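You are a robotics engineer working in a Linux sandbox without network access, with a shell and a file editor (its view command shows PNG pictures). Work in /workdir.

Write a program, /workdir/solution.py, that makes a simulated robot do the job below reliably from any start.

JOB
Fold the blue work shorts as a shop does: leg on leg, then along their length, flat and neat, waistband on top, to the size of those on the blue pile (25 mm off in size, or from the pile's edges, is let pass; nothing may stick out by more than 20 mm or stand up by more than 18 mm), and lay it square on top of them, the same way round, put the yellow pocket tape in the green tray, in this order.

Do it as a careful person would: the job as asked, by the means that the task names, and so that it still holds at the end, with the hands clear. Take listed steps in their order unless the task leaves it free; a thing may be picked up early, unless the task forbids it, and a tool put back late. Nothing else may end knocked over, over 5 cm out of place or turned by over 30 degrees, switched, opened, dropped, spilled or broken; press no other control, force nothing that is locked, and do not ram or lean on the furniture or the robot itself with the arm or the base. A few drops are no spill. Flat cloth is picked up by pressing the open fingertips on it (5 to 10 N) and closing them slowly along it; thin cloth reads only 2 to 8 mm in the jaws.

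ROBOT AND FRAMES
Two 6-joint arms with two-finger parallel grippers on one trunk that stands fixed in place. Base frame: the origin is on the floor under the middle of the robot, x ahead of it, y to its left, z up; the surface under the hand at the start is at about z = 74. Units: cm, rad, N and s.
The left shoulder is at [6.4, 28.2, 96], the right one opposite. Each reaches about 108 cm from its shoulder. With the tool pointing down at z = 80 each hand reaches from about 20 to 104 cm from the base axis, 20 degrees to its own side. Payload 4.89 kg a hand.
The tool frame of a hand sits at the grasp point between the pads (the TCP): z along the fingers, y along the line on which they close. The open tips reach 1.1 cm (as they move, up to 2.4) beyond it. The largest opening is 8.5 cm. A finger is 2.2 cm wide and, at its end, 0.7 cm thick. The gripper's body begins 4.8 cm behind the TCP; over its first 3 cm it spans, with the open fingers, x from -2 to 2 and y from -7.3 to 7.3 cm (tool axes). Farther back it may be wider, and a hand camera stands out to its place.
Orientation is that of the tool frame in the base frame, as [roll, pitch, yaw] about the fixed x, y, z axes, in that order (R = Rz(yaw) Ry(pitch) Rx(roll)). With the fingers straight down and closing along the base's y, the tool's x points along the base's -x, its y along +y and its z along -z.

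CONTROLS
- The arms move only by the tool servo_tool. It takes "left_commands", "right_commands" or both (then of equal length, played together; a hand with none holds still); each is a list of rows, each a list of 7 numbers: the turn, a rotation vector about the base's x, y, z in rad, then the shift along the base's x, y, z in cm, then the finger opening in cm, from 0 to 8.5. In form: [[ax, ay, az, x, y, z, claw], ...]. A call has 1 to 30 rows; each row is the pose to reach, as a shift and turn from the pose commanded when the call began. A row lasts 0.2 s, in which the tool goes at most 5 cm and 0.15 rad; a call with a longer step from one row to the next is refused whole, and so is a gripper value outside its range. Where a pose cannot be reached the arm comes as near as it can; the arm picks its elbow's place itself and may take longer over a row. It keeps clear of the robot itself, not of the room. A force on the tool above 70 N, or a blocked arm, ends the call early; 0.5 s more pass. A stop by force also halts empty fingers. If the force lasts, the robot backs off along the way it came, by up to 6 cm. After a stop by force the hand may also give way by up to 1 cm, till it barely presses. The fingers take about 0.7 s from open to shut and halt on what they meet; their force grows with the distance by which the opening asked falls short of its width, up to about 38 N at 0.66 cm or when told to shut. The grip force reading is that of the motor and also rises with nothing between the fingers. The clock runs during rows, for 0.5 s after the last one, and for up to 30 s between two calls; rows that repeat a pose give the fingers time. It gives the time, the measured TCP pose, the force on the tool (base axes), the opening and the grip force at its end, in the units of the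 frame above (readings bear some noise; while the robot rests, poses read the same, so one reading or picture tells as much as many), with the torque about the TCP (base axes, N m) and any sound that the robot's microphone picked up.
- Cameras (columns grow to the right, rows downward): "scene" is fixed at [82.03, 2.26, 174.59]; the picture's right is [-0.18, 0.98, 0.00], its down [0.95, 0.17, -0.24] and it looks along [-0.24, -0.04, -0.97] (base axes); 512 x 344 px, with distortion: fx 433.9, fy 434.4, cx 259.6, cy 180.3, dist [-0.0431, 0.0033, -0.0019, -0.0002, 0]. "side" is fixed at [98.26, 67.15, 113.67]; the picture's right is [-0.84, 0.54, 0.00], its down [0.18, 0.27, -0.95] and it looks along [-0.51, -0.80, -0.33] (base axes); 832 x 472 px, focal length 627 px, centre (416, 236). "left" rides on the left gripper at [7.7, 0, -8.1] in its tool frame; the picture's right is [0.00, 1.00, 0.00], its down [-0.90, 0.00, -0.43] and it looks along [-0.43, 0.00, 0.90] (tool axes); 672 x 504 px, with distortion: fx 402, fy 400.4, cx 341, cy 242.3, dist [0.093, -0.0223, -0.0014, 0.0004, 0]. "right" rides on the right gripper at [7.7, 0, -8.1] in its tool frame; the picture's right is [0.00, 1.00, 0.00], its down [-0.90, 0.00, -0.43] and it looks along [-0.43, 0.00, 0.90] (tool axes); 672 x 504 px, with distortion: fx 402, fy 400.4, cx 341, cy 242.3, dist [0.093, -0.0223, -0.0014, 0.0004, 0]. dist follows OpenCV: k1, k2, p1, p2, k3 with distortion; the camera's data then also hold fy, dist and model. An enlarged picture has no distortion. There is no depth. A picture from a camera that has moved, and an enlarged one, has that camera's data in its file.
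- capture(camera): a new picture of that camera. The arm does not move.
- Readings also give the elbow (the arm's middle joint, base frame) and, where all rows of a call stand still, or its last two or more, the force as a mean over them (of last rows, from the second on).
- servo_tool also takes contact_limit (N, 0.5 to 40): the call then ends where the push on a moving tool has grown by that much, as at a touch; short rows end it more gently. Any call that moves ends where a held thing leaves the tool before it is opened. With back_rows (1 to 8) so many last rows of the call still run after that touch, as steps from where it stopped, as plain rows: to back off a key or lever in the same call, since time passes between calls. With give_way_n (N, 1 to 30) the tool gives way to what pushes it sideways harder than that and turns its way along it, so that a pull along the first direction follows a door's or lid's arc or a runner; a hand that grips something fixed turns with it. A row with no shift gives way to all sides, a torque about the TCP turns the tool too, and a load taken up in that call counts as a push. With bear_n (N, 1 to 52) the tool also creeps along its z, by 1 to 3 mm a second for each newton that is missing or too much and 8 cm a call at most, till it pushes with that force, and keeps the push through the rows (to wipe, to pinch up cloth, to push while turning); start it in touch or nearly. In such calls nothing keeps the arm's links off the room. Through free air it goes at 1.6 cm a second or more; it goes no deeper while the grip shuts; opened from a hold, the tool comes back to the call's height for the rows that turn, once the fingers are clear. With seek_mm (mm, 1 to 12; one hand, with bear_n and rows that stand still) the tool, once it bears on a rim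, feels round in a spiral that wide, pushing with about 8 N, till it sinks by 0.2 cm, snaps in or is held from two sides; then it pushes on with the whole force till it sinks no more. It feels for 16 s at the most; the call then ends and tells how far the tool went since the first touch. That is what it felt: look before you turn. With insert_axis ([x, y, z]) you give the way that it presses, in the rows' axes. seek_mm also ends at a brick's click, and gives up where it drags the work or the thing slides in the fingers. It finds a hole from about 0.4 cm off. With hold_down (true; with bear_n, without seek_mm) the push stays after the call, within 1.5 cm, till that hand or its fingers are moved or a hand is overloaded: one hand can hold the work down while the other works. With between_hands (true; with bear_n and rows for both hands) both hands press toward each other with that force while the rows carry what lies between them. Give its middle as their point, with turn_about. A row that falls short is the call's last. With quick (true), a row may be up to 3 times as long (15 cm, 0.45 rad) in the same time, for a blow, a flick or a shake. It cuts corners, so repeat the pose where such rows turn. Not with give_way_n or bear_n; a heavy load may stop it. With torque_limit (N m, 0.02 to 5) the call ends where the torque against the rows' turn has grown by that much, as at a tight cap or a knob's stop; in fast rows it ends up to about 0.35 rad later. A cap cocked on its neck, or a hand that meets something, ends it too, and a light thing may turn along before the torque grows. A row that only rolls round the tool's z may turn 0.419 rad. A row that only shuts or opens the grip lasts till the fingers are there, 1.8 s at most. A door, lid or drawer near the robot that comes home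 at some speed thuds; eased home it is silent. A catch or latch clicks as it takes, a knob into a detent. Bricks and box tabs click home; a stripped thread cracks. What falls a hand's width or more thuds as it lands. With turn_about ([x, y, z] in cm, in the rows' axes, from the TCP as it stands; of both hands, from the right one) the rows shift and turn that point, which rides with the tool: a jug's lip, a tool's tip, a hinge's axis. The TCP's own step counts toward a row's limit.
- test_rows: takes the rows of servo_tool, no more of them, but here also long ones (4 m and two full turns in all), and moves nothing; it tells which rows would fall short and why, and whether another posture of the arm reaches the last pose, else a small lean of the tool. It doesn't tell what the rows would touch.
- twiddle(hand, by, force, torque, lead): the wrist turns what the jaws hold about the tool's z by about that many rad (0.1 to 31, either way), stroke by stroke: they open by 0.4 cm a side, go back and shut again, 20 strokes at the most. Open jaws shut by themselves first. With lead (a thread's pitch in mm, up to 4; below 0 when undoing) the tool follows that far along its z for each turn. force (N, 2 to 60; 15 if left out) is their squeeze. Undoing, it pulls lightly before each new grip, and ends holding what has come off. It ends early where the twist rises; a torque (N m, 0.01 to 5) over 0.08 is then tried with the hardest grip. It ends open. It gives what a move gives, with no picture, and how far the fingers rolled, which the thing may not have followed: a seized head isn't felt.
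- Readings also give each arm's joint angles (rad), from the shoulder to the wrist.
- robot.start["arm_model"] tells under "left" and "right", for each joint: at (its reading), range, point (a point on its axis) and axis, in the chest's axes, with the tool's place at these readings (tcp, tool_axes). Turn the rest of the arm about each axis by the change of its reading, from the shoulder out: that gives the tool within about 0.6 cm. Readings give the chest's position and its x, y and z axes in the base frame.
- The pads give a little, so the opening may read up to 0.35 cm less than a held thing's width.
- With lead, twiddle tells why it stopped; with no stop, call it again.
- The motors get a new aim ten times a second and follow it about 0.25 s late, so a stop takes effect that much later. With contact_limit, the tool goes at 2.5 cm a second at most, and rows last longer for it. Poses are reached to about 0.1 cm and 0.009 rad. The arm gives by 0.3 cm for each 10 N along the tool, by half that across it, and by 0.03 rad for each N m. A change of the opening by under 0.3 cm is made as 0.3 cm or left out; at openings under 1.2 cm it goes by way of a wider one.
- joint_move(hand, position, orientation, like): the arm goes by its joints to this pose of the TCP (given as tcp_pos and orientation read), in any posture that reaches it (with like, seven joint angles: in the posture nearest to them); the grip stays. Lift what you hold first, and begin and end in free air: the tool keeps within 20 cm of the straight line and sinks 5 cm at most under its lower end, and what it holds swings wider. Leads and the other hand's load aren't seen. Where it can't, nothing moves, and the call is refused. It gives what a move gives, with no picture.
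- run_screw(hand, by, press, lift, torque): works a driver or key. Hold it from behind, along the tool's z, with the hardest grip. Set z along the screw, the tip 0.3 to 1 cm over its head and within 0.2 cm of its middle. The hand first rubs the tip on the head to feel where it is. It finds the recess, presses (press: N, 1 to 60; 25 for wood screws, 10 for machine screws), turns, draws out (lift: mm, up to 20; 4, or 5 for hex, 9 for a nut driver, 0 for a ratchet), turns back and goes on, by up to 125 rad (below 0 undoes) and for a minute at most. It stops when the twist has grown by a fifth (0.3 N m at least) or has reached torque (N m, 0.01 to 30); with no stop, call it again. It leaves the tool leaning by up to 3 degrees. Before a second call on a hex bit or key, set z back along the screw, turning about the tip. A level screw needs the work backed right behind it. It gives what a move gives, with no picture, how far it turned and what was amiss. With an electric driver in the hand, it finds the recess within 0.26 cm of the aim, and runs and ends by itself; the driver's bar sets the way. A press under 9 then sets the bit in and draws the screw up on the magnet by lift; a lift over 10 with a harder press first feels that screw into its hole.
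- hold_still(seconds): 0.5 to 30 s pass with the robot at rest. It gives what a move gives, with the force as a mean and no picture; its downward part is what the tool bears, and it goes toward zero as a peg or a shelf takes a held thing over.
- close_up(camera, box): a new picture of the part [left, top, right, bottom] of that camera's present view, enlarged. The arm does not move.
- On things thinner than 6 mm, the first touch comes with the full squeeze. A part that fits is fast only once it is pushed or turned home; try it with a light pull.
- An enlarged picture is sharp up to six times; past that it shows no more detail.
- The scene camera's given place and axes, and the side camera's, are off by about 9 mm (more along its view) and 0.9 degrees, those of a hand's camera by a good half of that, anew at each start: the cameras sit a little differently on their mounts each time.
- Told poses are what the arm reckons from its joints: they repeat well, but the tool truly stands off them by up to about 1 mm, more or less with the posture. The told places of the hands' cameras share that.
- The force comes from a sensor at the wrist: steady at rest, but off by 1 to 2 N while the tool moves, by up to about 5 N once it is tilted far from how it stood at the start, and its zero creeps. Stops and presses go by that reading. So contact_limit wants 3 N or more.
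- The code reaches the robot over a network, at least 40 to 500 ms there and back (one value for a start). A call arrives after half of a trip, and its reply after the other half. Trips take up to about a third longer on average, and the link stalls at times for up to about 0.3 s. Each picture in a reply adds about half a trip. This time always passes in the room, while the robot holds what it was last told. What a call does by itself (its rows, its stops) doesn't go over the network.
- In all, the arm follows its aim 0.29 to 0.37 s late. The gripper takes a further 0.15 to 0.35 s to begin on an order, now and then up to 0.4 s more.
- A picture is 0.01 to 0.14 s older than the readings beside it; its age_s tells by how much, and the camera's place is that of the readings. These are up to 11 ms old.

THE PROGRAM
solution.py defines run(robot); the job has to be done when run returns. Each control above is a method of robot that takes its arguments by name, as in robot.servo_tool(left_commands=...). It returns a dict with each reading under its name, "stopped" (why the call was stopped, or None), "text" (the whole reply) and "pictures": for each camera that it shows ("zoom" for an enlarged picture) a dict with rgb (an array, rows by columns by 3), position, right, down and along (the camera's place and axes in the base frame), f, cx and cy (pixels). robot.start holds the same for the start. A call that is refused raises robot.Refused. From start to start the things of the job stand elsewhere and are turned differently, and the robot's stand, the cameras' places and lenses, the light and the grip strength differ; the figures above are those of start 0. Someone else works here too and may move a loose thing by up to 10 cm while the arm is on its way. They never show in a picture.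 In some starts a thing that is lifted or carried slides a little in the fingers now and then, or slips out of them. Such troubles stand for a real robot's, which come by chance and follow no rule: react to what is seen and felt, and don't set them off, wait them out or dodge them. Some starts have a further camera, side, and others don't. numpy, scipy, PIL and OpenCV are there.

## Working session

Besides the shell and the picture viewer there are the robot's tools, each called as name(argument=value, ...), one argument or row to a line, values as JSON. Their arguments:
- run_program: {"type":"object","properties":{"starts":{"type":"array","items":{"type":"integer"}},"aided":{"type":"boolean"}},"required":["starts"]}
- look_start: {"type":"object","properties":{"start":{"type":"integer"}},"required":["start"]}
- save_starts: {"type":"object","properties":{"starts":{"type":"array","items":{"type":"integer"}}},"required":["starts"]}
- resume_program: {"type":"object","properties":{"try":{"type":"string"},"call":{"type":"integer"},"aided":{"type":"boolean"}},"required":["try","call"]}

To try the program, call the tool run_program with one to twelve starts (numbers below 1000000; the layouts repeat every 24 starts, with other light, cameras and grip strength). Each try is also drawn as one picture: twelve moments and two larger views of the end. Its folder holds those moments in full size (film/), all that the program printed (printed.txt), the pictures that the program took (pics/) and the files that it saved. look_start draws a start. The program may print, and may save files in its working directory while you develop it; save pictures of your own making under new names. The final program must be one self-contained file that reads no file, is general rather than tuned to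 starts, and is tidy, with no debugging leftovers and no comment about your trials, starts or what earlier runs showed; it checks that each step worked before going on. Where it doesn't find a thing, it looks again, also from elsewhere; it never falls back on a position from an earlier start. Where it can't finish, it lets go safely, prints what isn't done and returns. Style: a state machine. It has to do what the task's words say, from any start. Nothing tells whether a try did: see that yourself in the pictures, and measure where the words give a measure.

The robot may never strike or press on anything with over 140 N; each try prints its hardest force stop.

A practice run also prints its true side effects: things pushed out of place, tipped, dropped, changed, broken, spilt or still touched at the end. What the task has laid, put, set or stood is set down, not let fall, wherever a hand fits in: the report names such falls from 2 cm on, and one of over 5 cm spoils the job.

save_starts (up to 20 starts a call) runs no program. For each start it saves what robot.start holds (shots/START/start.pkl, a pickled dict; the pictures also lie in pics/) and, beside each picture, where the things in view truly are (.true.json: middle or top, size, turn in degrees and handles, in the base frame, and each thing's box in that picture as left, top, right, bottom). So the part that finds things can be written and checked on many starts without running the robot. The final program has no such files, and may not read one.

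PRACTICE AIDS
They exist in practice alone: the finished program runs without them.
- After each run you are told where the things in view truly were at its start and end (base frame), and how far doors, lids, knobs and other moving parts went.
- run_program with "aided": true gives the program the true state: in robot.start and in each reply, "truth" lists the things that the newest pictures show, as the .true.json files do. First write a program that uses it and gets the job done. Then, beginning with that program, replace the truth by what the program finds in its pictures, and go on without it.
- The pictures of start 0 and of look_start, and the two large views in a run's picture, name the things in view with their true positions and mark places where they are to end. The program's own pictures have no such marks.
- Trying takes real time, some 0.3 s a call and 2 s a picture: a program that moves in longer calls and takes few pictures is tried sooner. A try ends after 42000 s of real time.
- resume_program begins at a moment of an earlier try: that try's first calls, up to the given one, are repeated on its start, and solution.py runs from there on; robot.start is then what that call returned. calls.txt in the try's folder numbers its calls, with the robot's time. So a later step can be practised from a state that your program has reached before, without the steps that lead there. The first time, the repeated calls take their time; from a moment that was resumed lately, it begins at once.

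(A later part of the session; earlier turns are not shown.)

View /workdir/dev/m1.png

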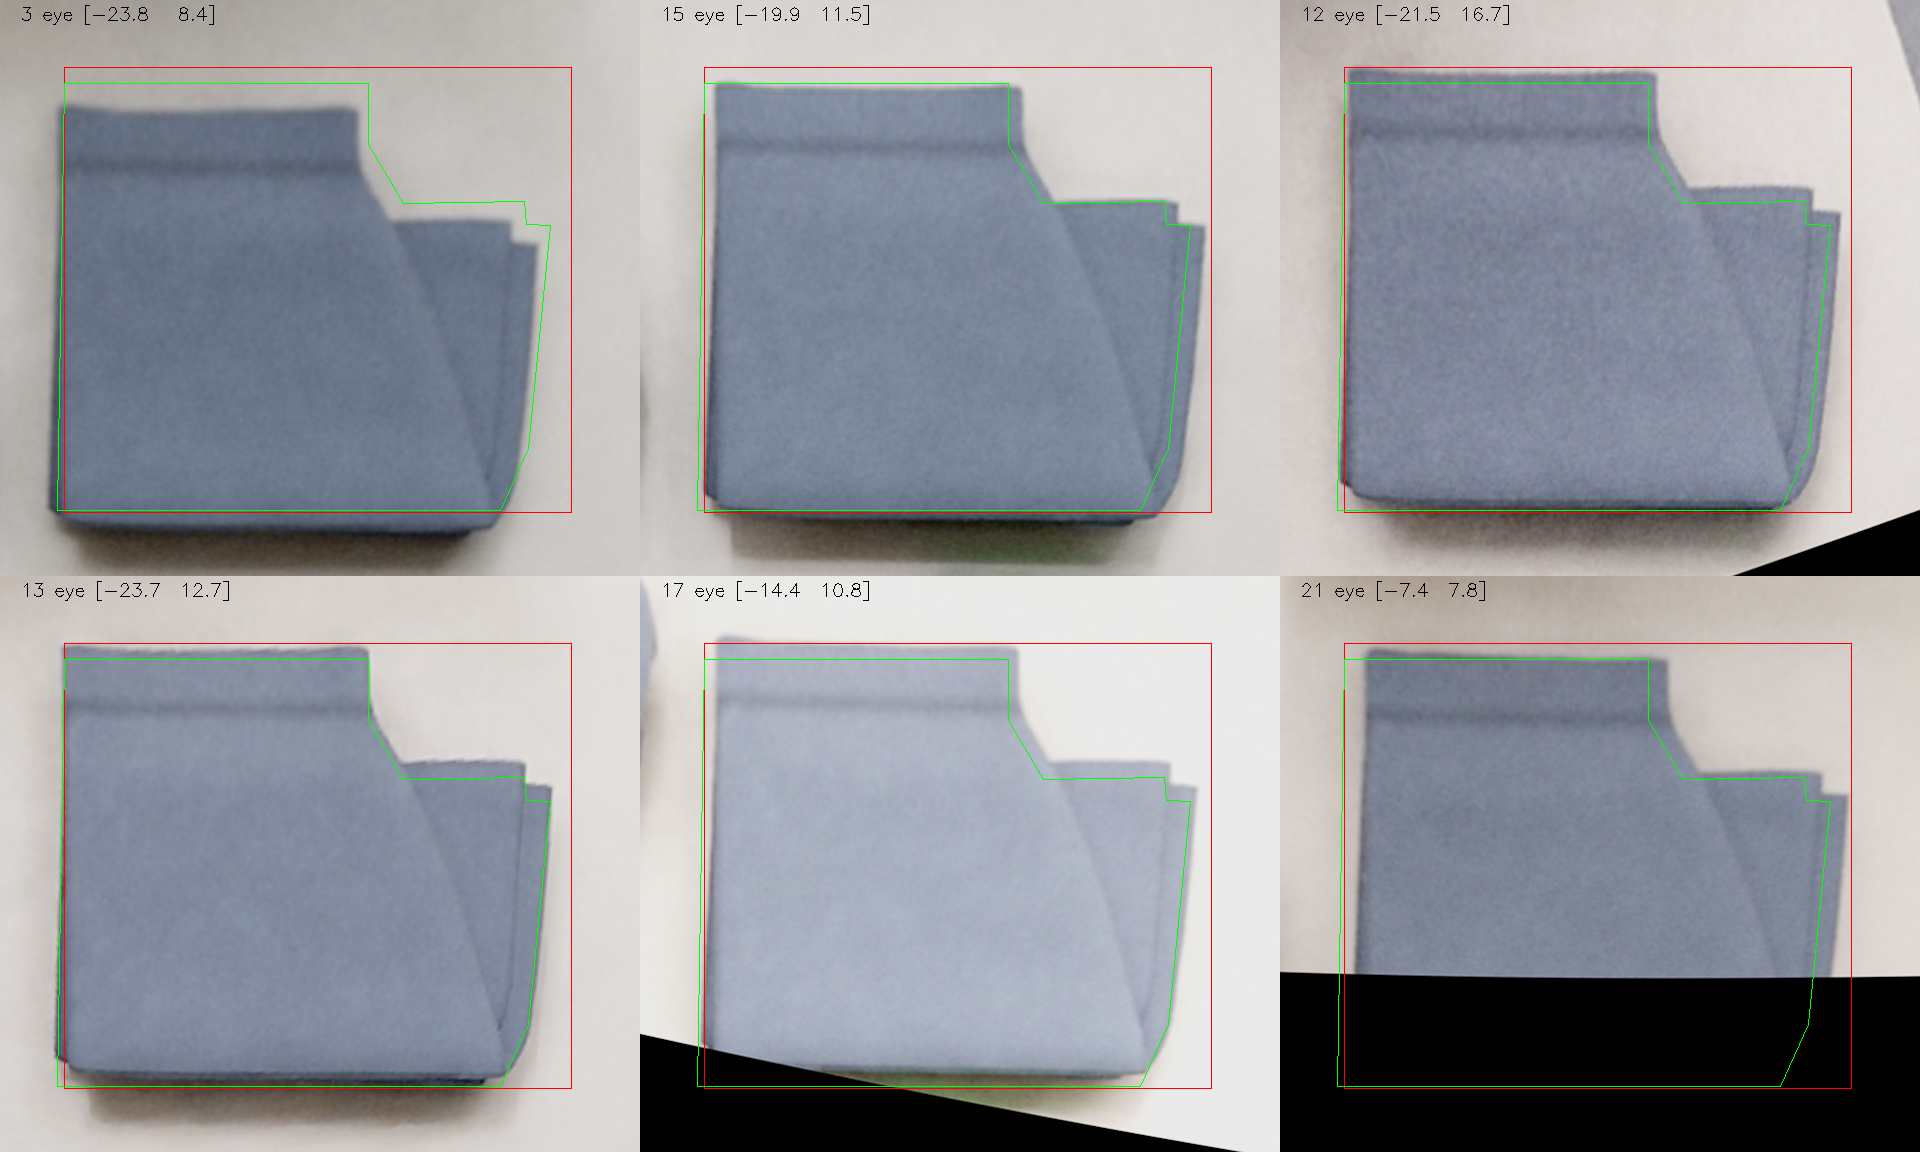

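```bash
cd /workdir && ls -la . dev runs | head -150 && wc -l dev/*.py
```

```text
.:
total 88
drwxr-xr-x  7 agent agent  4096 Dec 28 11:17 .
drwxr-xr-x 22 root  root   4096 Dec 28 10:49 ..
drwxr-xr-x  2 agent agent  4096 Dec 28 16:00 dev
drwxr-xr-x  2 agent agent  4096 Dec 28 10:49 pics
drwxr-xr-x 34 agent agent  4096 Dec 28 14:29 runs
drwxr-xr-x 42 agent agent  4096 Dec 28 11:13 shots
-rw-r--r--  1 agent agent 57606 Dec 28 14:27 solution.py
drwxr-xr-x  3 agent agent  4096 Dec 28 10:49 start0

dev:
total 187916
drwxr-xr-x 2 agent agent      4096 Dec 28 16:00 .
drwxr-xr-x 7 agent agent      4096 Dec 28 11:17 ..
-rw-r--r-- 1 agent agent      1924 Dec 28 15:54 c1.py
-rw-r--r-- 1 agent agent      1518 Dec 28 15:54 c2.py
-rw-r--r-- 1 agent agent     30338 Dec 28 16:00 core.py
-rw-r--r-- 1 agent agent     21166 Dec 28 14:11 core_e4.py
-rw-r--r-- 1 agent agent     25346 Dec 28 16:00 core_e5.py
-rw-r--r-- 1 agent agent      2044 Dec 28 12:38 dbg.py
-rw-r--r-- 1 agent agent       612 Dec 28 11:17 e1.py
-rw-r--r-- 1 agent agent      1885 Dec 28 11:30 e2.py
-rw-r--r-- 1 agent agent       310 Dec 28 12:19 e3.py
-rw-r--r-- 1 agent agent     10854 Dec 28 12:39 e4.py
-rw-r--r-- 1 agent agent     13080 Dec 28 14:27 e5.py
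-rw-r--r-- 1 agent agent      1443 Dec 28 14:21 e6.py
-rw-r--r-- 1 agent agent       950 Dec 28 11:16 geo.py
-rw-r--r-- 1 agent agent      1231 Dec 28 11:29 kin.py
-rw-r--r-- 1 agent agent 180477458 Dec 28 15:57 lays.pkl
-rw-r--r-- 1 agent agent      3383 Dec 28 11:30 lib0.py
-rw-r--r-- 1 agent agent   1843358 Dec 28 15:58 m1.png
-rw-r--r-- 1 agent agent   2496899 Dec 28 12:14 m15.png
-rw-r--r-- 1 agent agent   2247456 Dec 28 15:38 m2.png
-rw-r--r-- 1 agent agent   2488029 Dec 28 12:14 m3.png
-rw-r--r-- 1 agent agent   2558654 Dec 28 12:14 m9.png
-rw-r--r-- 1 agent agent     10816 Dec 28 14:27 mock.py
-rw-r--r-- 1 agent agent       896 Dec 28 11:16 mont.py
-rw-r--r-- 1 agent agent      3366 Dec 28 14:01 off.py
-rw-r--r-- 1 agent agent       770 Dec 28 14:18 r1.py
-rw-r--r-- 1 agent agent       793 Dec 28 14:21 r2.py
-rw-r--r-- 1 agent agent       896 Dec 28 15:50 r3.py
-rw-r--r-- 1 agent agent       983 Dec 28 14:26 r4.py
-rw-r--r-- 1 agent agent       450 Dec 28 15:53 r5.py
-rw-r--r-- 1 agent agent       798 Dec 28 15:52 r6.py
-rw-r--r-- 1 agent agent       404 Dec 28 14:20 six.sh
-rw-r--r-- 1 agent agent     17136 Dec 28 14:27 skills.py
-rw-r--r-- 1 agent agent     10944 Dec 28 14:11 skills_e4.py
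-rw-r--r-- 1 agent agent     17136 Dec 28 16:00 skills_e5.py
-rw-r--r-- 1 agent agent      1045 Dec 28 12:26 t1.py
-rw-r--r-- 1 agent agent      1763 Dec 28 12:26 t2.py
-rw-r--r-- 1 agent agent       680 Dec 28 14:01 v1.py
-rw-r--r-- 1 agent agent       952 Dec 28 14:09 v2.py
-rw-r--r-- 1 agent agent      1177 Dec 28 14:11 v3.py
-rw-r--r-- 1 agent agent      1792 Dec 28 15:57 w1.py
-rw-r--r-- 1 agent agent       946 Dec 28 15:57 w2.py
-rw-r--r-- 1 agent agent      1165 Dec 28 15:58 w3.py
-rw-r--r-- 1 agent agent      1535 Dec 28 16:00 w4.py

runs:
total 136
drwxr-xr-x 34 agent agent 4096 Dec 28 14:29 .
drwxr-xr-x  7 agent agent 4096 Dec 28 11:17 ..
drwxr-xr-x  3 agent agent 4096 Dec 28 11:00 002_start1
drwxr-xr-x  4 agent agent 4096 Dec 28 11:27 004_start3
drwxr-xr-x  4 agent agent 4096 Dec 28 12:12 005_start15
drwxr-xr-x  4 agent agent 4096 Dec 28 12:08 005_start3
drwxr-xr-x  4 agent agent 4096 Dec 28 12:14 005_start9
drwxr-xr-x  4 agent agent 4096 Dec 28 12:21 006_start0
drwxr-xr-x  4 agent agent 4096 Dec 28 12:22 006_start1
drwxr-xr-x  4 agent agent 4096 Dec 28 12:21 006_start11
drwxr-xr-x  4 agent agent 4096 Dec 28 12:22 006_start17
drwxr-xr-x  4 agent agent 4096 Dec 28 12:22 006_start2
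drwxr-xr-x  4 agent agent 4096 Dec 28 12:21 006_start22
drwxr-xr-x  4 agent agent 4096 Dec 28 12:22 006_start23
drwxr-xr-x  4 agent agent 4096 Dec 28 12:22 006_start5
drwxr-xr-x  4 agent agent 4096 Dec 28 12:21 006_start6
drwxr-xr-x  4 agent agent 4096 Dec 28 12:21 006_start7
drwxr-xr-x  4 agent agent 4096 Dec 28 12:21 006_start8
drwxr-xr-x  4 agent agent 4096 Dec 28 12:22 006_start9
drwxr-xr-x  4 agent agent 4096 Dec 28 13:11 007_start12
drwxr-xr-x  4 agent agent 4096 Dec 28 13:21 007_start13
drwxr-xr-x  4 agent agent 4096 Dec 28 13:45 007_start15
drwxr-xr-x  4 agent agent 4096 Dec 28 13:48 007_start16
drwxr-xr-x  4 agent agent 4096 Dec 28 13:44 007_start19
drwxr-xr-x  4 agent agent 4096 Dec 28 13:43 007_start3
drwxr-xr-x  4 agent agent 4096 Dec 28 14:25 008_start13
drwxr-xr-x  4 agent agent 4096 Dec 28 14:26 008_start15
drwxr-xr-x  4 agent agent 4096 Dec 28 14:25 008_start3
drwxr-xr-x  4 agent agent 4096 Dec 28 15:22 009_start12
drwxr-xr-x  4 agent agent 4096 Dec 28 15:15 009_start13
drwxr-xr-x  4 agent agent 4096 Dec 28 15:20 009_start15
drwxr-xr-x  4 agent agent 4096 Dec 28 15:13 009_start17
drwxr-xr-x  4 agent agent 4096 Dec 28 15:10 009_start21
drwxr-xr-x  4 agent agent 4096 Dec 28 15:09 009_start3
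    30 dev/c1.py
    24 dev/c2.py
   667 dev/core.py
   480 dev/core_e4.py
   564 dev/core_e5.py
    36 dev/dbg.py
    14 dev/e1.py
    38 dev/e2.py
     7 dev/e3.py
   123 dev/e4.py
   144 dev/e5.py
    17 dev/e6.py
    18 dev/geo.py
    25 dev/kin.py
    60 dev/lib0.py
   140 dev/mock.py
    15 dev/mont.py
    59 dev/off.py
    19 dev/r1.py
    15 dev/r2.py
    12 dev/r3.py
    14 dev/r4.py
     9 dev/r5.py
    17 dev/r6.py
   316 dev/skills.py
   208 dev/skills_e4.py
   316 dev/skills_e5.py
    21 dev/t1.py
    32 dev/t2.py
    13 dev/v1.py
    19 dev/v2.py
    17 dev/v3.py
    31 dev/w1.py
    16 dev/w2.py
    16 dev/w3.py
    25 dev/w4.py
  3577 total
```

```bash
cd /workdir && cat dev/core.py
```

```text
"""Folds the work shorts onto their pile, then puts the pocket tape in the tray.

Lengths are in cm and angles in degrees, in the robot's base frame.
"""
from collections import Counter, namedtuple
from enum import Enum, auto
from itertools import combinations, product

import cv2
import numpy as np
from scipy.ndimage import gaussian_filter1d, map_coordinates
from scipy.optimize import least_squares
from scipy.spatial.transform import Rotation

HANDS = ("left", "right")
SIDE = {"left": 1.0, "right": -1.0}
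OTHER = {"left": "right", "right": "left"}
TABLE_Z = 74.0
UP = np.array([0.0, 0.0, 1.0])
DOWN = np.diag([-1.0, 1.0, -1.0])
WIDE = 8.5
FINGERTIP = 2.4

WAIST, BAND, RISE, HIP, LENGTH = 37.6, 4.0, 28.7, 27.3, 46.5
HALF_SHORTS = np.array([(0.0, 0.0), (0.0, WAIST / 2), (-27.0, HIP), (-LENGTH, 29.7), (-LENGTH, 5.5), (-RISE, 0.0)])
TAPE_LABEL_Z = TABLE_Z + 2.6
TRAY_MIDDLE_Z = TABLE_Z + 1.2
PILE_SIZE = np.array([26.9, 30.6])
PILE_TOP = TABLE_Z + 3.2
PILE_OUTLINE = np.array([(0.0, -0.2), (26.9, 0.0), (26.9, 19.0), (23.0, 19.0), (19.4, 21.2), (19.4, 28.8),
                         (18.0, 28.9), (17.9, 30.4), (4.0, 29.0), (0.0, 27.3)])


# ---------------------------------------------------------------- geometry

def unit(v):
    v = np.asarray(v, float)
    return v / max(np.linalg.norm(v), 1e-9)


def dist(a, b):
    return float(np.linalg.norm(np.asarray(a, float) - b))


def mix(a, b, share):
    return a + share * (b - a)


def heading(v):
    return float(np.degrees(np.arctan2(v[1], v[0])))


def direction(degrees):
    return np.array([np.cos(np.radians(degrees)), np.sin(np.radians(degrees))])


def left_of(v):
    return np.array([-v[1], v[0]])


def wrap(degrees, period=360.0):
    return (degrees + period / 2) % period - period / 2


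def at(xy, z):
    return np.array([xy[0], xy[1], z], float)


def turn(axis, degrees):
    return Rotation.from_rotvec(unit(axis) * np.radians(degrees)).as_matrix()


def tool(yaw, tilt=0.0, towards=None):
    """Fingers down and turned by yaw, then their tips swung by tilt towards a heading."""
    axis = at(-left_of(direction(yaw if towards is None else towards)), 0.0)
    return turn(axis, tilt) @ turn(UP, yaw) @ DOWN


class Arm:
    """Closed-form reach and link positions of one arm."""

    OFFSET, UPPER, FORE, WRIST, TOOL = 13.3, 42.5, 39.2, 10.0, 24.2

    def __init__(self, start, hand):
        self.side = SIDE[hand]
        self.base = np.add(start["arm_model"][hand]["point"][0], start["chest position"])

    def azimuth(self, pos):
        d = np.asarray(pos[:2], float) - self.base[:2]
        return heading(d) + self.side * np.degrees(np.arcsin(self.OFFSET / max(np.linalg.norm(d), 14.0)))

    def wrist(self, pos, rot):
        centre = pos - self.TOOL * rot[:, 2]
        normal = at(left_of(direction(self.azimuth(centre))), 0.0)
        axis = unit(np.cross(rot[:, 2], normal))
        return centre, normal, axis, centre - self.WRIST * axis + self.side * self.OFFSET * normal

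    def reaches(self, pos, rot, spare=1.5):
        _, normal, axis, wrist = self.wrist(pos, rot)
        return (17.0 < dist(wrist, self.base) < self.UPPER + self.FORE - spare
                and abs(normal @ rot[:, 2]) < 0.9 and axis @ rot[:, 0] < 0.9)

    def leaning(self, tip, rot):
        """The pose with the shut fingertips at tip, swung outward from rot as little as the reach asks."""
        axis = at(-left_of(direction(self.azimuth(tip))), 0.0)
        for tilt in np.arange(0.0, 100.0, 2.5):
            leaned = turn(axis, tilt) @ rot
            if leaned[2, 2] < 0.2 and self.reaches(tip - FINGERTIP * leaned[:, 2], leaned):
                return Pose(tip - FINGERTIP * leaned[:, 2], leaned)
        return None

    def spheres(self, pos, rot):
        """Centres and radii of balls that cover the arm and its hand."""
        centre, normal, axis, wrist = self.wrist(pos, rot)
        line, span = unit(wrist - self.base), dist(wrist, self.base)
        along = (self.UPPER ** 2 - self.FORE ** 2 + span ** 2) / (2 * span)
        elbow = self.base + along * line + np.sqrt(max(self.UPPER ** 2 - along ** 2, 0)) * np.cross(line, normal)
        inward = -self.side * self.OFFSET * normal
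        links = [(self.base + inward, elbow + inward, 7.5), (elbow + inward, elbow, 7.5), (elbow, wrist, 6.5),
                 (wrist, wrist + inward, 6.5), (wrist + inward - 3 * axis, centre, 6.5),
                 (centre - 3 * rot[:, 2], pos - 12 * rot[:, 2], 6.0),
                 (pos + rot @ [0, -5, -7], pos + rot @ [0, 5, -7], 4.0),
                 (pos + rot @ [0, -4, -1], pos + rot @ [0, 4, -1], 3.0),
                 (pos + rot @ [4, 0, -12], pos + rot @ [8, 0, -9], 4.0)]
        parts = [np.linspace([*a, r], [*b, r], int(dist(a, b) / 3) + 2) for a, b, r in links]
        return np.vstack(parts)


# ---------------------------------------------------------------- motion

class Trouble(Exception):
    """A step did not go as planned; the state machine decides how to go on."""


class Pose(namedtuple("Pose", "pos rot grip", defaults=(None, None, None))):

    @property
    def tip(self):
        return self.pos + FINGERTIP * self.rot[:, 2]


class Move:
    """Rows of 0.2 s for one or both hands, put together leg by leg and then played."""

    def __init__(self, body):
        self.body = body
        self.rows = [dict(body.aim)]
        self.hands = set()

    def end(self, hand):
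        return self.rows[-1][hand]

    def to(self, goals, step=4.5, rows=1, smooth=False):
        """A straight leg to the goals; what a goal leaves out stays as it is."""
        legs = {}
        for hand, goal in goals.items():
            start = self.end(hand)
            shift = np.zeros(3) if goal.pos is None else goal.pos - start.pos
            spin = np.zeros(3) if goal.rot is None else Rotation.from_matrix(goal.rot @ start.rot.T).as_rotvec()
            legs[hand] = start, shift, spin, 0.0 if goal.grip is None else goal.grip - start.grip
            rows = max(rows, np.linalg.norm(shift) / step, np.linalg.norm(spin) / (0.03 * max(step, 4.5)))
        count = int(np.ceil(rows * (1.5 if smooth else 1.0) - 1e-6))
        for s in np.arange(1, count + 1) / count:
            s = s * s * (3 - 2 * s) if smooth else s
            self.rows.append({**self.rows[-1], **{
                hand: Pose(start.pos + s * shift, Rotation.from_rotvec(s * spin).as_matrix() @ start.rot, start.grip + s * widen)
                for hand, (start, shift, spin, widen) in legs.items()}})
        self.hands.update(goals)
        return self

    def shift(self, hands, by, grip=None, **pace):
        return self.to({h: Pose(self.end(h).pos + by, None, grip) for h in hands}, **pace)

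    def wait(self, rows):
        """Creeps upward, as rows that stand still would each wait for the fingers."""
        return self.shift(self.hands, 0.05 * rows * UP, rows=rows)

    def play(self, **options):
        """Returns why the robot stopped early, or None."""
        body = self.body
        for first in range(1, len(self.rows), 30):
            part, commands, quick = self.rows[first:first + 30], {}, False
            for hand in self.hands:
                base = body.aim[hand]
                rows = [[*Rotation.from_matrix(row[hand].rot @ base.rot.T).as_rotvec(), *(row[hand].pos - base.pos),
                         np.clip(row[hand].grip, 0.0, WIDE)] for row in part]
                steps = np.diff([[0.0] * 7] + rows, axis=0)
                quick |= bool(np.linalg.norm(steps[:, 3:6], axis=1).max() > 4.98
                              or np.linalg.norm(steps[:, :3], axis=1).max() > 0.149)
                commands[hand + "_commands"] = np.round(rows, 4).tolist()
            body.state = body.robot.servo_tool(**commands, **options, **({"quick": True} if quick else {}))
            for hand in self.hands:
                body.aim[hand] = Pose(body.pos(hand), body.rot(hand), part[-1][hand].grip)
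            if body.state["stopped"]:
                return body.state["stopped"]
            if any(dist(body.pos(h), part[-1][h].pos) > 2.5 or dist(body.rot(h), part[-1][h].rot) > 0.12 for h in self.hands):
                return "an arm fell short"
        return None


class Body:
    """The robot's two hands: where they are, and what they see."""

    CAMERA = np.array([7.7, 0.0, -8.1])
    SIGHT = 21.0

    def __init__(self, robot):
        self.robot = robot
        self.state = robot.start
        self.arm = {h: Arm(robot.start, h) for h in HANDS}
        self.mounting = {h: np.zeros(6) for h in HANDS}
        self.aim = {h: Pose(self.pos(h), self.rot(h), WIDE if self.opening(h) > 1.6 else 0.0) for h in HANDS}

    def pos(self, hand):
        return np.array(self.state[hand + "_tcp_pos"], float)

    def rot(self, hand):
        return Rotation.from_euler("xyz", self.state[hand + "_orientation"]).as_matrix()

    def opening(self, hand):
        return self.state[hand + "_opening"]

    def move(self):
        return Move(self)

    def gap(self, poses):
        """The least distance between the two arms."""
        a, b = (self.arm[h].spheres(poses[h].pos, poses[h].rot) for h in HANDS)
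        return float((np.linalg.norm(a[:, None, :3] - b[:, :3], axis=2) - a[:, None, 3] - b[:, 3]).min())

    def viewpoint(self, hand, target, distance, yaw=None, least=0.0):
        """The most upright pose from which the camera sees a place on the table clear of the fingers."""
        arm = self.arm[hand]
        azimuth = arm.azimuth(target)
        side = at(left_of(direction(azimuth if yaw is None else yaw)), 0.0)
        for slant in np.radians(np.arange(least, 70.0, 4.0)):
            sight = at(np.sin(slant) * direction(azimuth), -np.cos(slant))
            y = unit(side - (side @ sight) * sight)
            z = turn(y, self.SIGHT) @ sight
            rot = np.column_stack([np.cross(y, z), y, z])
            pos = at(target, TABLE_Z) - distance * sight - rot @ self.CAMERA
            if arm.reaches(pos, rot):
                return Pose(pos, rot, WIDE)
        raise Trouble("no view of that place")

    def capture(self, camera):
        """A picture, with the parts that the robot itself hides marked."""
        pic = dict(self.robot.capture(camera=camera)["pictures"][camera])
        pic["hidden"] = robot_mask(pic, camera, {h: (self.arm[h], self.pos(h), self.rot(h), self.opening(h)) for h in HANDS})
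        return remounted(pic, self.mounting.get(camera, np.zeros(6)))


# ---------------------------------------------------------------- pictures

def camera_axes(pic):
    return np.array([pic["right"], pic["down"], pic["along"]], float).T


def remounted(pic, error):
    """The picture with its camera shifted and turned by the error, in the camera's own axes."""
    axes = camera_axes(pic)
    right, down, along = (axes @ Rotation.from_rotvec(error[3:], degrees=True).as_matrix()).T
    return {**pic, "position": pic["position"] + axes @ error[:3], "right": right, "down": down, "along": along}


def mounting_error(sightings):
    """The camera's error that makes its sightings of one mark agree, and the worst miss that is left."""
    def misses(x):
        found = []
        for pic, point in sightings:
            moved = remounted(pic, x[:6])
            ray = camera_axes(moved) @ camera_axes(pic).T @ (point - pic["position"])
            found.append((moved["position"] + ray * (point[2] - moved["position"][2]) / ray[2])[:2] - x[6:])
        return np.ravel(found)

    fit = least_squares(lambda x: np.r_[misses(x) / 0.15, x[:6] / 0.5], np.r_[np.zeros(6), sightings[-1][1][:2]]).x
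    return fit[:6], np.abs(misses(fit)).max()


def project(pic, points):
    d = np.asarray(points, np.float32) - np.float32(pic["position"])
    depth = d @ np.float32(pic["along"])
    safe = np.maximum(depth, 0.5)
    x, y = d @ np.float32(pic["right"]) / safe, d @ np.float32(pic["down"]) / safe
    k1, k2, p1, p2, _ = pic.get("dist", np.zeros(5))
    r2 = np.minimum(x * x + y * y, 1.5)
    gain = 1 + r2 * (k1 + r2 * k2)
    u = pic["cx"] + pic["f"] * (x * gain + 2 * p1 * x * y + p2 * (r2 + 2 * x * x))
    v = pic["cy"] + pic.get("fy", pic["f"]) * (y * gain + 2 * p2 * x * y + p1 * (r2 + 2 * y * y))
    return np.stack([u, v], -1).astype(np.float32), depth


def robot_mask(pic, camera, hands):
    mask = np.zeros(pic["rgb"].shape[:2], np.uint8)
    for hand, (arm, pos, rot, opening) in hands.items():
        if hand == camera:
            for side in (-1, 1):
                inner = opening / 2 - 0.25
                finger = [(x, side * y, z) for x in (-1.4, 1.4) for y, z in
                          ((inner, 2.5 - 0.017 * opening ** 2), (inner + 1.5, 2.5 - 0.017 * opening ** 2),
                           (inner + 3.6, -3.5), (inner - 0.6, -5.0), (inner + 3.6, -5.0))]
                pixels, _ = project(pic, pos + np.array(finger) @ rot.T)
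                cv2.fillConvexPoly(mask, cv2.convexHull(pixels.astype(np.int32)), 1)
        else:
            balls = arm.spheres(pos, rot)
            for pixel, depth, radius in zip(*project(pic, balls[:, :3]), balls[:, 3]):
                if depth > 8.0:
                    cv2.circle(mask, (int(pixel[0]), int(pixel[1])), int(1.15 * pic["f"] * radius / depth), 1, -1)
    return mask.astype(bool)


class Grid:
    """Square cells over the table's plane: columns run along x, rows along y."""

    CELL = 0.25
    ORIGIN = np.array([5.0, -80.0])
    SHAPE = (660, 540)
    XY = ORIGIN + CELL * np.dstack(np.meshgrid(np.arange(SHAPE[1]), np.arange(SHAPE[0])))

    @classmethod
    def cells(cls, xy):
        return np.round((np.asarray(xy) - cls.ORIGIN) / cls.CELL).astype(np.int32)

    @classmethod
    def fill(cls, polygon):
        return cv2.fillPoly(np.zeros(cls.SHAPE, np.uint8), [cls.cells(polygon)], 1).astype(bool)

    @classmethod
    def read(cls, image, xy):
        c = cls.cells(xy)
        return image[np.clip(c[..., 1], 0, cls.SHAPE[0] - 1), np.clip(c[..., 0], 0, cls.SHAPE[1] - 1)]

    @classmethod
    def sample(cls, image, xy):
        return map_coordinates(image, ((np.asarray(xy) - cls.ORIGIN) / cls.CELL).T[::-1], order=1, mode="nearest").T

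    @classmethod
    def morph(cls, mask, operation, radius):
        size = 2 * int(round(radius / cls.CELL)) + 1
        disc = cv2.getStructuringElement(cv2.MORPH_ELLIPSE, (size, size))
        return cv2.morphologyEx(mask.astype(np.uint8), operation, disc).astype(bool)

    @classmethod
    def depth(cls, mask):
        """How far each cell lies inside the mask."""
        return cls.CELL * cv2.distanceTransform(mask.astype(np.uint8), cv2.DIST_L2, 5)

    @classmethod
    def outside(cls, mask):
        """A function that gives how far points lie outside the mask; inside, it is below zero."""
        field = cls.depth(~mask) - cls.depth(mask)
        return lambda xy: cls.sample(field, xy)

    @classmethod
    def area(cls, mask):
        return float(mask.sum()) * cls.CELL ** 2

    @classmethod
    def blobs(cls, mask, least):
        """Connected parts of at least that area, the largest first, with their holes filled."""
< truncated lines 361-365 >
...thod
    def outline(cls, mask):
        found, _ = cv2.findContours(mask.astype(np.uint8), cv2.RETR_EXTERNAL, cv2.CHAIN_APPROX_NONE)
        return cls.ORIGIN + cls.CELL * max(found, key=cv2.contourArea)[:, 0]


class TopView:
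    """A picture laid onto a level plane, with its colours taken relative to the table's."""

    def __init__(self, pic, z=TABLE_Z, table=None):
        pixels, depth = project(pic, np.dstack([Grid.XY, np.full(Grid.SHAPE, z)]))
        rgb = cv2.remap(pic["rgb"], pixels, None, cv2.INTER_LINEAR)
        free = np.uint8(~pic["hidden"])
        free[:2] = free[-2:] = free[:, :2] = free[:, -2:] = 0
        self.seen = cv2.remap(free, pixels, None, cv2.INTER_NEAREST).astype(bool) & (depth > 1.0)
        colour = np.log(cv2.GaussianBlur(rgb.astype(np.float32), (0, 0), 0.8) + 3.0)
        where = self.seen if table is None else self.seen & table
        samples = colour[where][::7] if where.sum() > 700 else colour.reshape(-1, 3)[::7]
        warm = 2 * samples[:, 0] - samples[:, 2]
        white = np.median(samples[warm >= np.percentile(warm, 85)], axis=0)
        colour -= white
        self.light = colour[..., 0]
        self.green = colour[..., 1] - colour[..., 0]
        self.blue = colour[..., 2] - colour[..., 0]
        grey = np.log(cv2.GaussianBlur(pic["rgb"].astype(np.float32).sum(2), (0, 0), 0.7) + 10.0)
        self.grey = cv2.GaussianBlur(cv2.remap(grey, pixels, None, cv2.INTER_LINEAR), (0, 0), 0.8)

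    def table(self):
        return self.seen & (self.light > -0.42) & (np.abs(self.blue) < 0.12) & (np.abs(self.green) < 0.07)

    def cloth(self):
        return (self.seen & (self.blue - 0.2 * self.light > 0.3) & (self.blue > -0.1) & (self.light < -0.3)
                & (self.green < 0.72 * self.blue + 0.08))

    def yellow(self):
        return self.seen & (self.blue < -0.55) & (self.green < 0.1) & (self.green > -0.4) & (self.light > -0.9)

    def tray(self):
        return self.seen & (self.green > 0.4) & (self.green - self.blue > 0.3)


def cloth_in(views):
    """Cells that some view shows as cloth and none as bare table."""
    return np.any([v.cloth() for v in views], axis=0) & ~np.any([v.table() for v in views], axis=0)


def best_span(values):
    """First and last index of the run with the largest sum."""
    total = np.r_[0.0, np.cumsum(values)]
    last = int(np.argmax(total - np.minimum.accumulate(total)))
    return int(np.argmin(total[:last + 1])), last


class Table:
    """The rectangle of the table top; inward points from its near edge to its far edge."""

    def __init__(self, views):
        votes = np.zeros(Grid.SHAPE, np.float32)
        for v in views:
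            plain = v.table()
            votes += np.where(plain, np.clip(1.4 + 5 * v.light, -0.3, 1), np.where(v.cloth() | v.tray(), -0.05, -1.0)) * v.seen
        votes = np.clip(votes, -1, 1) - 0.02
        parts = Grid.blobs(Grid.morph(votes > 0.5, cv2.MORPH_OPEN, 1.5), 1500.0)
        if not parts:
            raise Trouble("the table is not in view")
        (cx, cy), (w, h), angle = cv2.minAreaRect(Grid.outline(parts[0]).astype(np.float32))
        angle += 90.0 if w > h else 0.0
        angle += 180.0 if direction(angle) @ (cx, cy) < 0 else 0.0
        fits = [self.fit(votes, np.array([cx, cy]), angle + change) for change in np.arange(-6.0, 6.1, 1.0)]
        _, self.yaw, self.middle, self.half = max(fits, key=lambda f: f[0])
        self.yaw = wrap(self.yaw)
        self.inward = direction(self.yaw)
        self.across = left_of(self.inward)
        self.mask = self.clearance(Grid.XY) > 0.0

    @staticmethod
    def fit(votes, middle, yaw):
        steps = np.arange(-80.0, 80.0, 0.5)
        axes = np.array([direction(yaw), left_of(direction(yaw))])
        cut = Grid.read(votes, middle + steps[:, None, None] * axes[0] + steps[None, :, None] * axes[1])
        rows, cols = (130, 190), (90, 230)
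        for _ in range(3):
            rows = best_span(cut[:, cols[0]:cols[1]].sum(1))
            cols = best_span(cut[rows[0]:rows[1]].sum(0))
        spans = np.array([rows, cols]) * 0.5 - 80.25
        return cut[rows[0]:rows[1], cols[0]:cols[1]].sum(), yaw, middle + spans.mean(1) @ axes, np.diff(spans)[:, 0] / 2

    def clearance(self, xy):
        """How far a point lies inside the nearest edge."""
        d = np.asarray(xy) - self.middle
        return np.minimum(self.half[0] - np.abs(d @ self.inward), self.half[1] - np.abs(d @ self.across))


def inward_at(mask, point, radius=5.0):
    inside = Grid.XY[mask]
    return unit(inside[np.linalg.norm(inside - point, axis=1) < radius].mean(0) - point)


def corners(mask, radius=4.0):
    """Convex corners of an outline, the sharpest first, as (tip, inward direction, opening angle)."""
    size = 2 * int(radius / Grid.CELL) + 1
    disc = cv2.getStructuringElement(cv2.MORPH_ELLIPSE, (size, size)).astype(np.float32)
    line = Grid.outline(mask)
    angle = 360.0 * Grid.read(cv2.filter2D(mask.astype(np.float32), -1, disc / disc.sum()), line)
    found = []
    for k in np.argsort(angle):
        if angle[k] > 150.0:
            break
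        if all(dist(line[k], tip) > 1.5 * radius for tip, _, _ in found):
            found.append((line[k], inward_at(mask, line[k]), float(angle[k])))
    return found


class Frame:
    """Axes of a thing on the table: a runs along its length, b to the right of that."""

    def __init__(self, origin, yaw):
        self.origin, self.yaw = np.asarray(origin, float), yaw
        self.a = direction(yaw)
        self.b = -left_of(self.a)

    def place(self, ab):
        return self.origin + np.asarray(ab, float) @ np.array([self.a, self.b])

    def local(self, xy):
        return (np.asarray(xy) - self.origin) @ np.array([self.a, self.b]).T

    def moved(self, ab):
        return Frame(self.place(ab), self.yaw)

    def along(self, points, weights=None):
        """The frame shifted sideways and turned so that its a axis runs through the points."""
        slope, offset = np.polyfit(*self.local(points).T, 1, w=weights)
        return Frame(self.place((0.0, offset)), self.yaw - np.degrees(np.arctan(slope)))


def patch(a_range, b_range, count=8):
    return np.array([(a, b) for a in np.linspace(*a_range, count) for b in np.linspace(*b_range, count)])


def line_between(start, end, spacing=0.5):
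    return np.linspace(start, end, int(dist(start, end) / spacing) + 2)


def along_outline(polygon, spacing=1.0):
    return np.vstack([line_between(p, q, spacing)[:-1] for p, q in zip(polygon, np.roll(polygon, -1, axis=0))])


def whole_part(view, mask, table, least, most):
    """The largest part of the mask on the table, if its area is right and all of it is in the picture."""
    parts = Grid.blobs(Grid.morph(mask & (table.clearance(Grid.XY) > -1.0), cv2.MORPH_CLOSE, 0.5), least)
    return next((part for part in parts if Grid.area(part) < most and view.seen[Grid.morph(part, cv2.MORPH_DILATE, 0.5)].all()), None)


def find_tape(pic, table):
    view = TopView(pic, TAPE_LABEL_Z, table.mask)
    part = whole_part(view, view.yellow(), table, 8.0, 50.0)
    if part is None:
        return None
    label = part & (view.light < -0.7) & (view.blue > -0.3)
    return Frame(Grid.XY[label if Grid.area(label) > 2.0 else part].mean(0), table.yaw)


def find_tray(pic, table):
    view = TopView(pic, TRAY_MIDDLE_Z, table.mask)
    part = whole_part(view, view.tray(), table, 70.0, 250.0)
    if part is None:
        return None
    middle, (w, h), angle = cv2.minAreaRect(Grid.outline(part).astype(np.float32))
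    return Frame(middle, angle + (90.0 if h > w else 0.0))


def find_pile(pics, table):
    """The pile's frame, from the corner where its fold meets its straight side."""
    views = [TopView(pic, PILE_TOP - 0.6, table.mask) for pic in pics]
    cloth = Grid.morph(cloth_in(views) & (table.clearance(Grid.XY) > -2.0), cv2.MORPH_CLOSE, 0.5)
    votes = (cloth.astype(np.float32) - (np.any([v.table() for v in views], axis=0) & ~cloth))[::4, ::4]
    middle, best = PILE_SIZE / 2, (-np.inf,)
    for yaw in range(0, 360, 6):
        shape = np.round(Frame((25, 25), yaw).place(PILE_OUTLINE - middle) * 16).astype(np.int32)
        inside = cv2.fillPoly(np.zeros((51, 51), np.uint8), [shape], 1, shift=4)
        ring = cv2.dilate(inside, np.ones((5, 5), np.uint8)) - inside
        score = cv2.filter2D(votes, -1, (inside / inside.sum() - ring / ring.sum()).astype(np.float32) / 2)
        cell = np.unravel_index(np.argmax(score), score.shape)
        best = max(best, (score[cell], yaw, *Grid.XY[::4, ::4][cell]))
    if best[0] < 0.7:
        return None
    outside, rim = Grid.outside(cloth), along_outline(PILE_OUTLINE) - middle
    start = np.array(best[1:])
    fit = least_squares(lambda p: outside(Frame(p[1:] + start[1:] - 10.0, p[0] + start[0] - 10.0).place(rim)), [10.0] * 3,
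                        loss="cauchy", f_scale=0.5, diff_step=0.01).x + start - 10.0
    return Frame(fit[1:], wrap(fit[0])).moved(-middle)


Waist = namedtuple("Waist", "grips whole")


class Shorts:
    """The shorts as they lie on the table, seen from above."""

    def __init__(self, views, mask):
        self.views, self.mask = views, mask
        self.outside = Grid.outside(mask)
        self.middle = Grid.XY[mask].mean(0)
        self.area = Grid.area(mask)

    def edge(self, start, way, most):
        """How far one goes from start before leaving the cloth."""
        steps = np.arange(0.0, most, 0.1)
        inside = self.outside(start + steps[:, None] * way) < 0.0
        return most if inside.all() else float(steps[np.argmin(inside)])

    def trace(self, course, stray):
        """Follows a stitched line that keeps within stray of the course; gives its points and how plain each is."""
        along = np.gradient(course, axis=0)
        across = along[:, ::-1] * (-1.0, 1.0) / np.maximum(np.linalg.norm(along, axis=1, keepdims=True), 1e-9)
        strip = course[:, None] + np.arange(-stray - 0.5, stray + 0.51, 0.25)[:, None] * across[:, None]
        gain = 0.0
        for view in self.views:
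            grey = Grid.sample(view.grey, strip)
            valley = np.minimum(grey[:, :-4], grey[:, 4:]) - grey[:, 2:-2]
            faint = np.maximum(grey[:, :-4], grey[:, 4:]) - grey[:, 2:-2] < 0.2
            gain = np.maximum(gain, np.clip((valley - 0.008) / 0.018, 0.0, 1.4) * faint * Grid.read(view.seen, strip[:, 2:-2]))
        gain *= self.outside(strip[:, 2:-2]) < -0.9
        total, steps = gain[0], []
        for row in gain[1:]:
            ways = np.array([np.r_[-np.inf, total[:-1]] - 0.3, total, np.r_[total[1:], -np.inf] - 0.3])
            total = ways.max(0) + row
            steps.append(ways.argmax(0) - 1)
        path = [int(total.argmax())]
        for step in steps[::-1]:
            path.insert(0, path[0] + step[path[0]])
        index = np.arange(len(gain))
        return strip[index, np.add(path, 2)], np.minimum(gain[index, path], 1.0)

    def waist(self):
        """Where to take the waistband, if its line and the centre seam that meets it are in view."""
        core = Grid.depth(self.mask) > BAND - 0.4
        if Grid.area(core) < 100.0:
            return None
        course = gaussian_filter1d(Grid.outline(core), 6.0, axis=0, mode="wrap")[::2]
        points, plain = self.trace(np.vstack([course, course[:70]]), 1.25)
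        for _ in range(4):
            first, last = best_span(plain - 0.6)
            if last - first < 20:
                return None
            band = points[first:last]
            plain[np.isin(np.arange(len(plain)) % len(course), np.arange(first, last) % len(course))] = 0.0
            frame = Frame(band[len(band) // 2], heading(band[-4] - band[3]) + 90.0)
            if self.outside(frame.place((3.0, 0.0))) < self.outside(frame.place((-3.0, 0.0))):
                frame = Frame(frame.origin, frame.yaw + 180.0)
            seam, sure = self.trace(line_between(*frame.place([(-3.0, 0.0), (-17.0, 0.0)])), dist(band[0], band[-1]) / 2 + 4.0)
            if sure.mean() > 0.8:
                frame = frame.along(seam[:14])
                frame = frame.moved((frame.local(band[np.argmin(np.abs(frame.local(band)[:, 1]))])[0], 0.0))
                halves = [self.band_half(frame, side) for side in (-1.0, 1.0)]
                if all(halves) and dist(halves[0][0], halves[1][0]) > 19.0:
                    return Waist([half[:2] for half in halves], all(half[2] for half in halves))
        return None

    def band_half(self, frame, side):
        """A place on the band's line to one side of the seam, the way to the band's edge there, and if that is its corner."""
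        points, plain = self.trace(line_between(frame.origin, frame.place((0.0, side * WAIST / 2))), 6.0)
        last = int(np.argmax(np.cumsum(plain - 0.45)))
        if last < 14 or abs(frame.local(points[2])[0]) > 1.5:
            return None
        way = unit(points[last - 2] - points[max(last - 18, 0)])
        outward = side * left_of(way)
        start = points[last - 6]
        run = self.edge(start + 1.2 * outward, way, 10.0)
        length = dist(start, frame.origin) + run
        length = length if length < WAIST / 2 + 2.0 else min(dist(points[last], frame.origin) + 0.7, WAIST / 2)
        if length > 15.5:
            return start + (length - dist(start, frame.origin) - 2.2) * way, outward, True
        return points[int(np.clip(4.0 * length - 42.0, 6, last - 4))], outward, False

    def seat(self, guess):
        """The frame at the middle of the waist's edge, along the centre seam, and the distance to the crotch."""
        points, plain = self.trace(line_between(*guess.place([(-7.0, 0.0), (-RISE + 3.0, 0.0)])), 5.0)
        if plain.mean() < 0.6:
            return None
        frame = guess.along(points, plain).moved((-14.0, 0.0))
        ahead, behind = self.edge(frame.origin, frame.a, 20.0), self.edge(frame.origin, -frame.a, 22.0)
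        return frame.moved((ahead, 0.0)), ahead + behind

    def doubled(self, guess):
        """The frame at the waist's end of the fold of shorts that lie leg on leg."""
        frame = guess
        for _ in range(2):
            starts = frame.place([(a, 10.0) for a in np.arange(-26.0, -3.9, 1.0)])
            frame = frame.along([start - self.edge(start, -frame.b, 16.0) * frame.b for start in starts])
        ahead = np.median([self.edge(frame.place((-10.0, b)), frame.a, 18.0) for b in np.arange(2.0, 14.0)])
        return frame.moved((ahead - 10.0, 0.0))

    def covers(self, polygon, table, margin):
        """The share of a shape, but for a margin and what lies off the table, that is cloth."""
        core = (Grid.depth(Grid.fill(polygon)) > margin) & (table.clearance(Grid.XY) > 2.0)
        core &= np.any([view.seen for view in self.views], axis=0)
        return float(self.mask[core].mean()) if core.any() else 0.0

    def beyond(self, polygon):
        """How far the cloth sticks out of a shape."""
        return float(Grid.depth(~Grid.fill(polygon))[self.mask].max())
```

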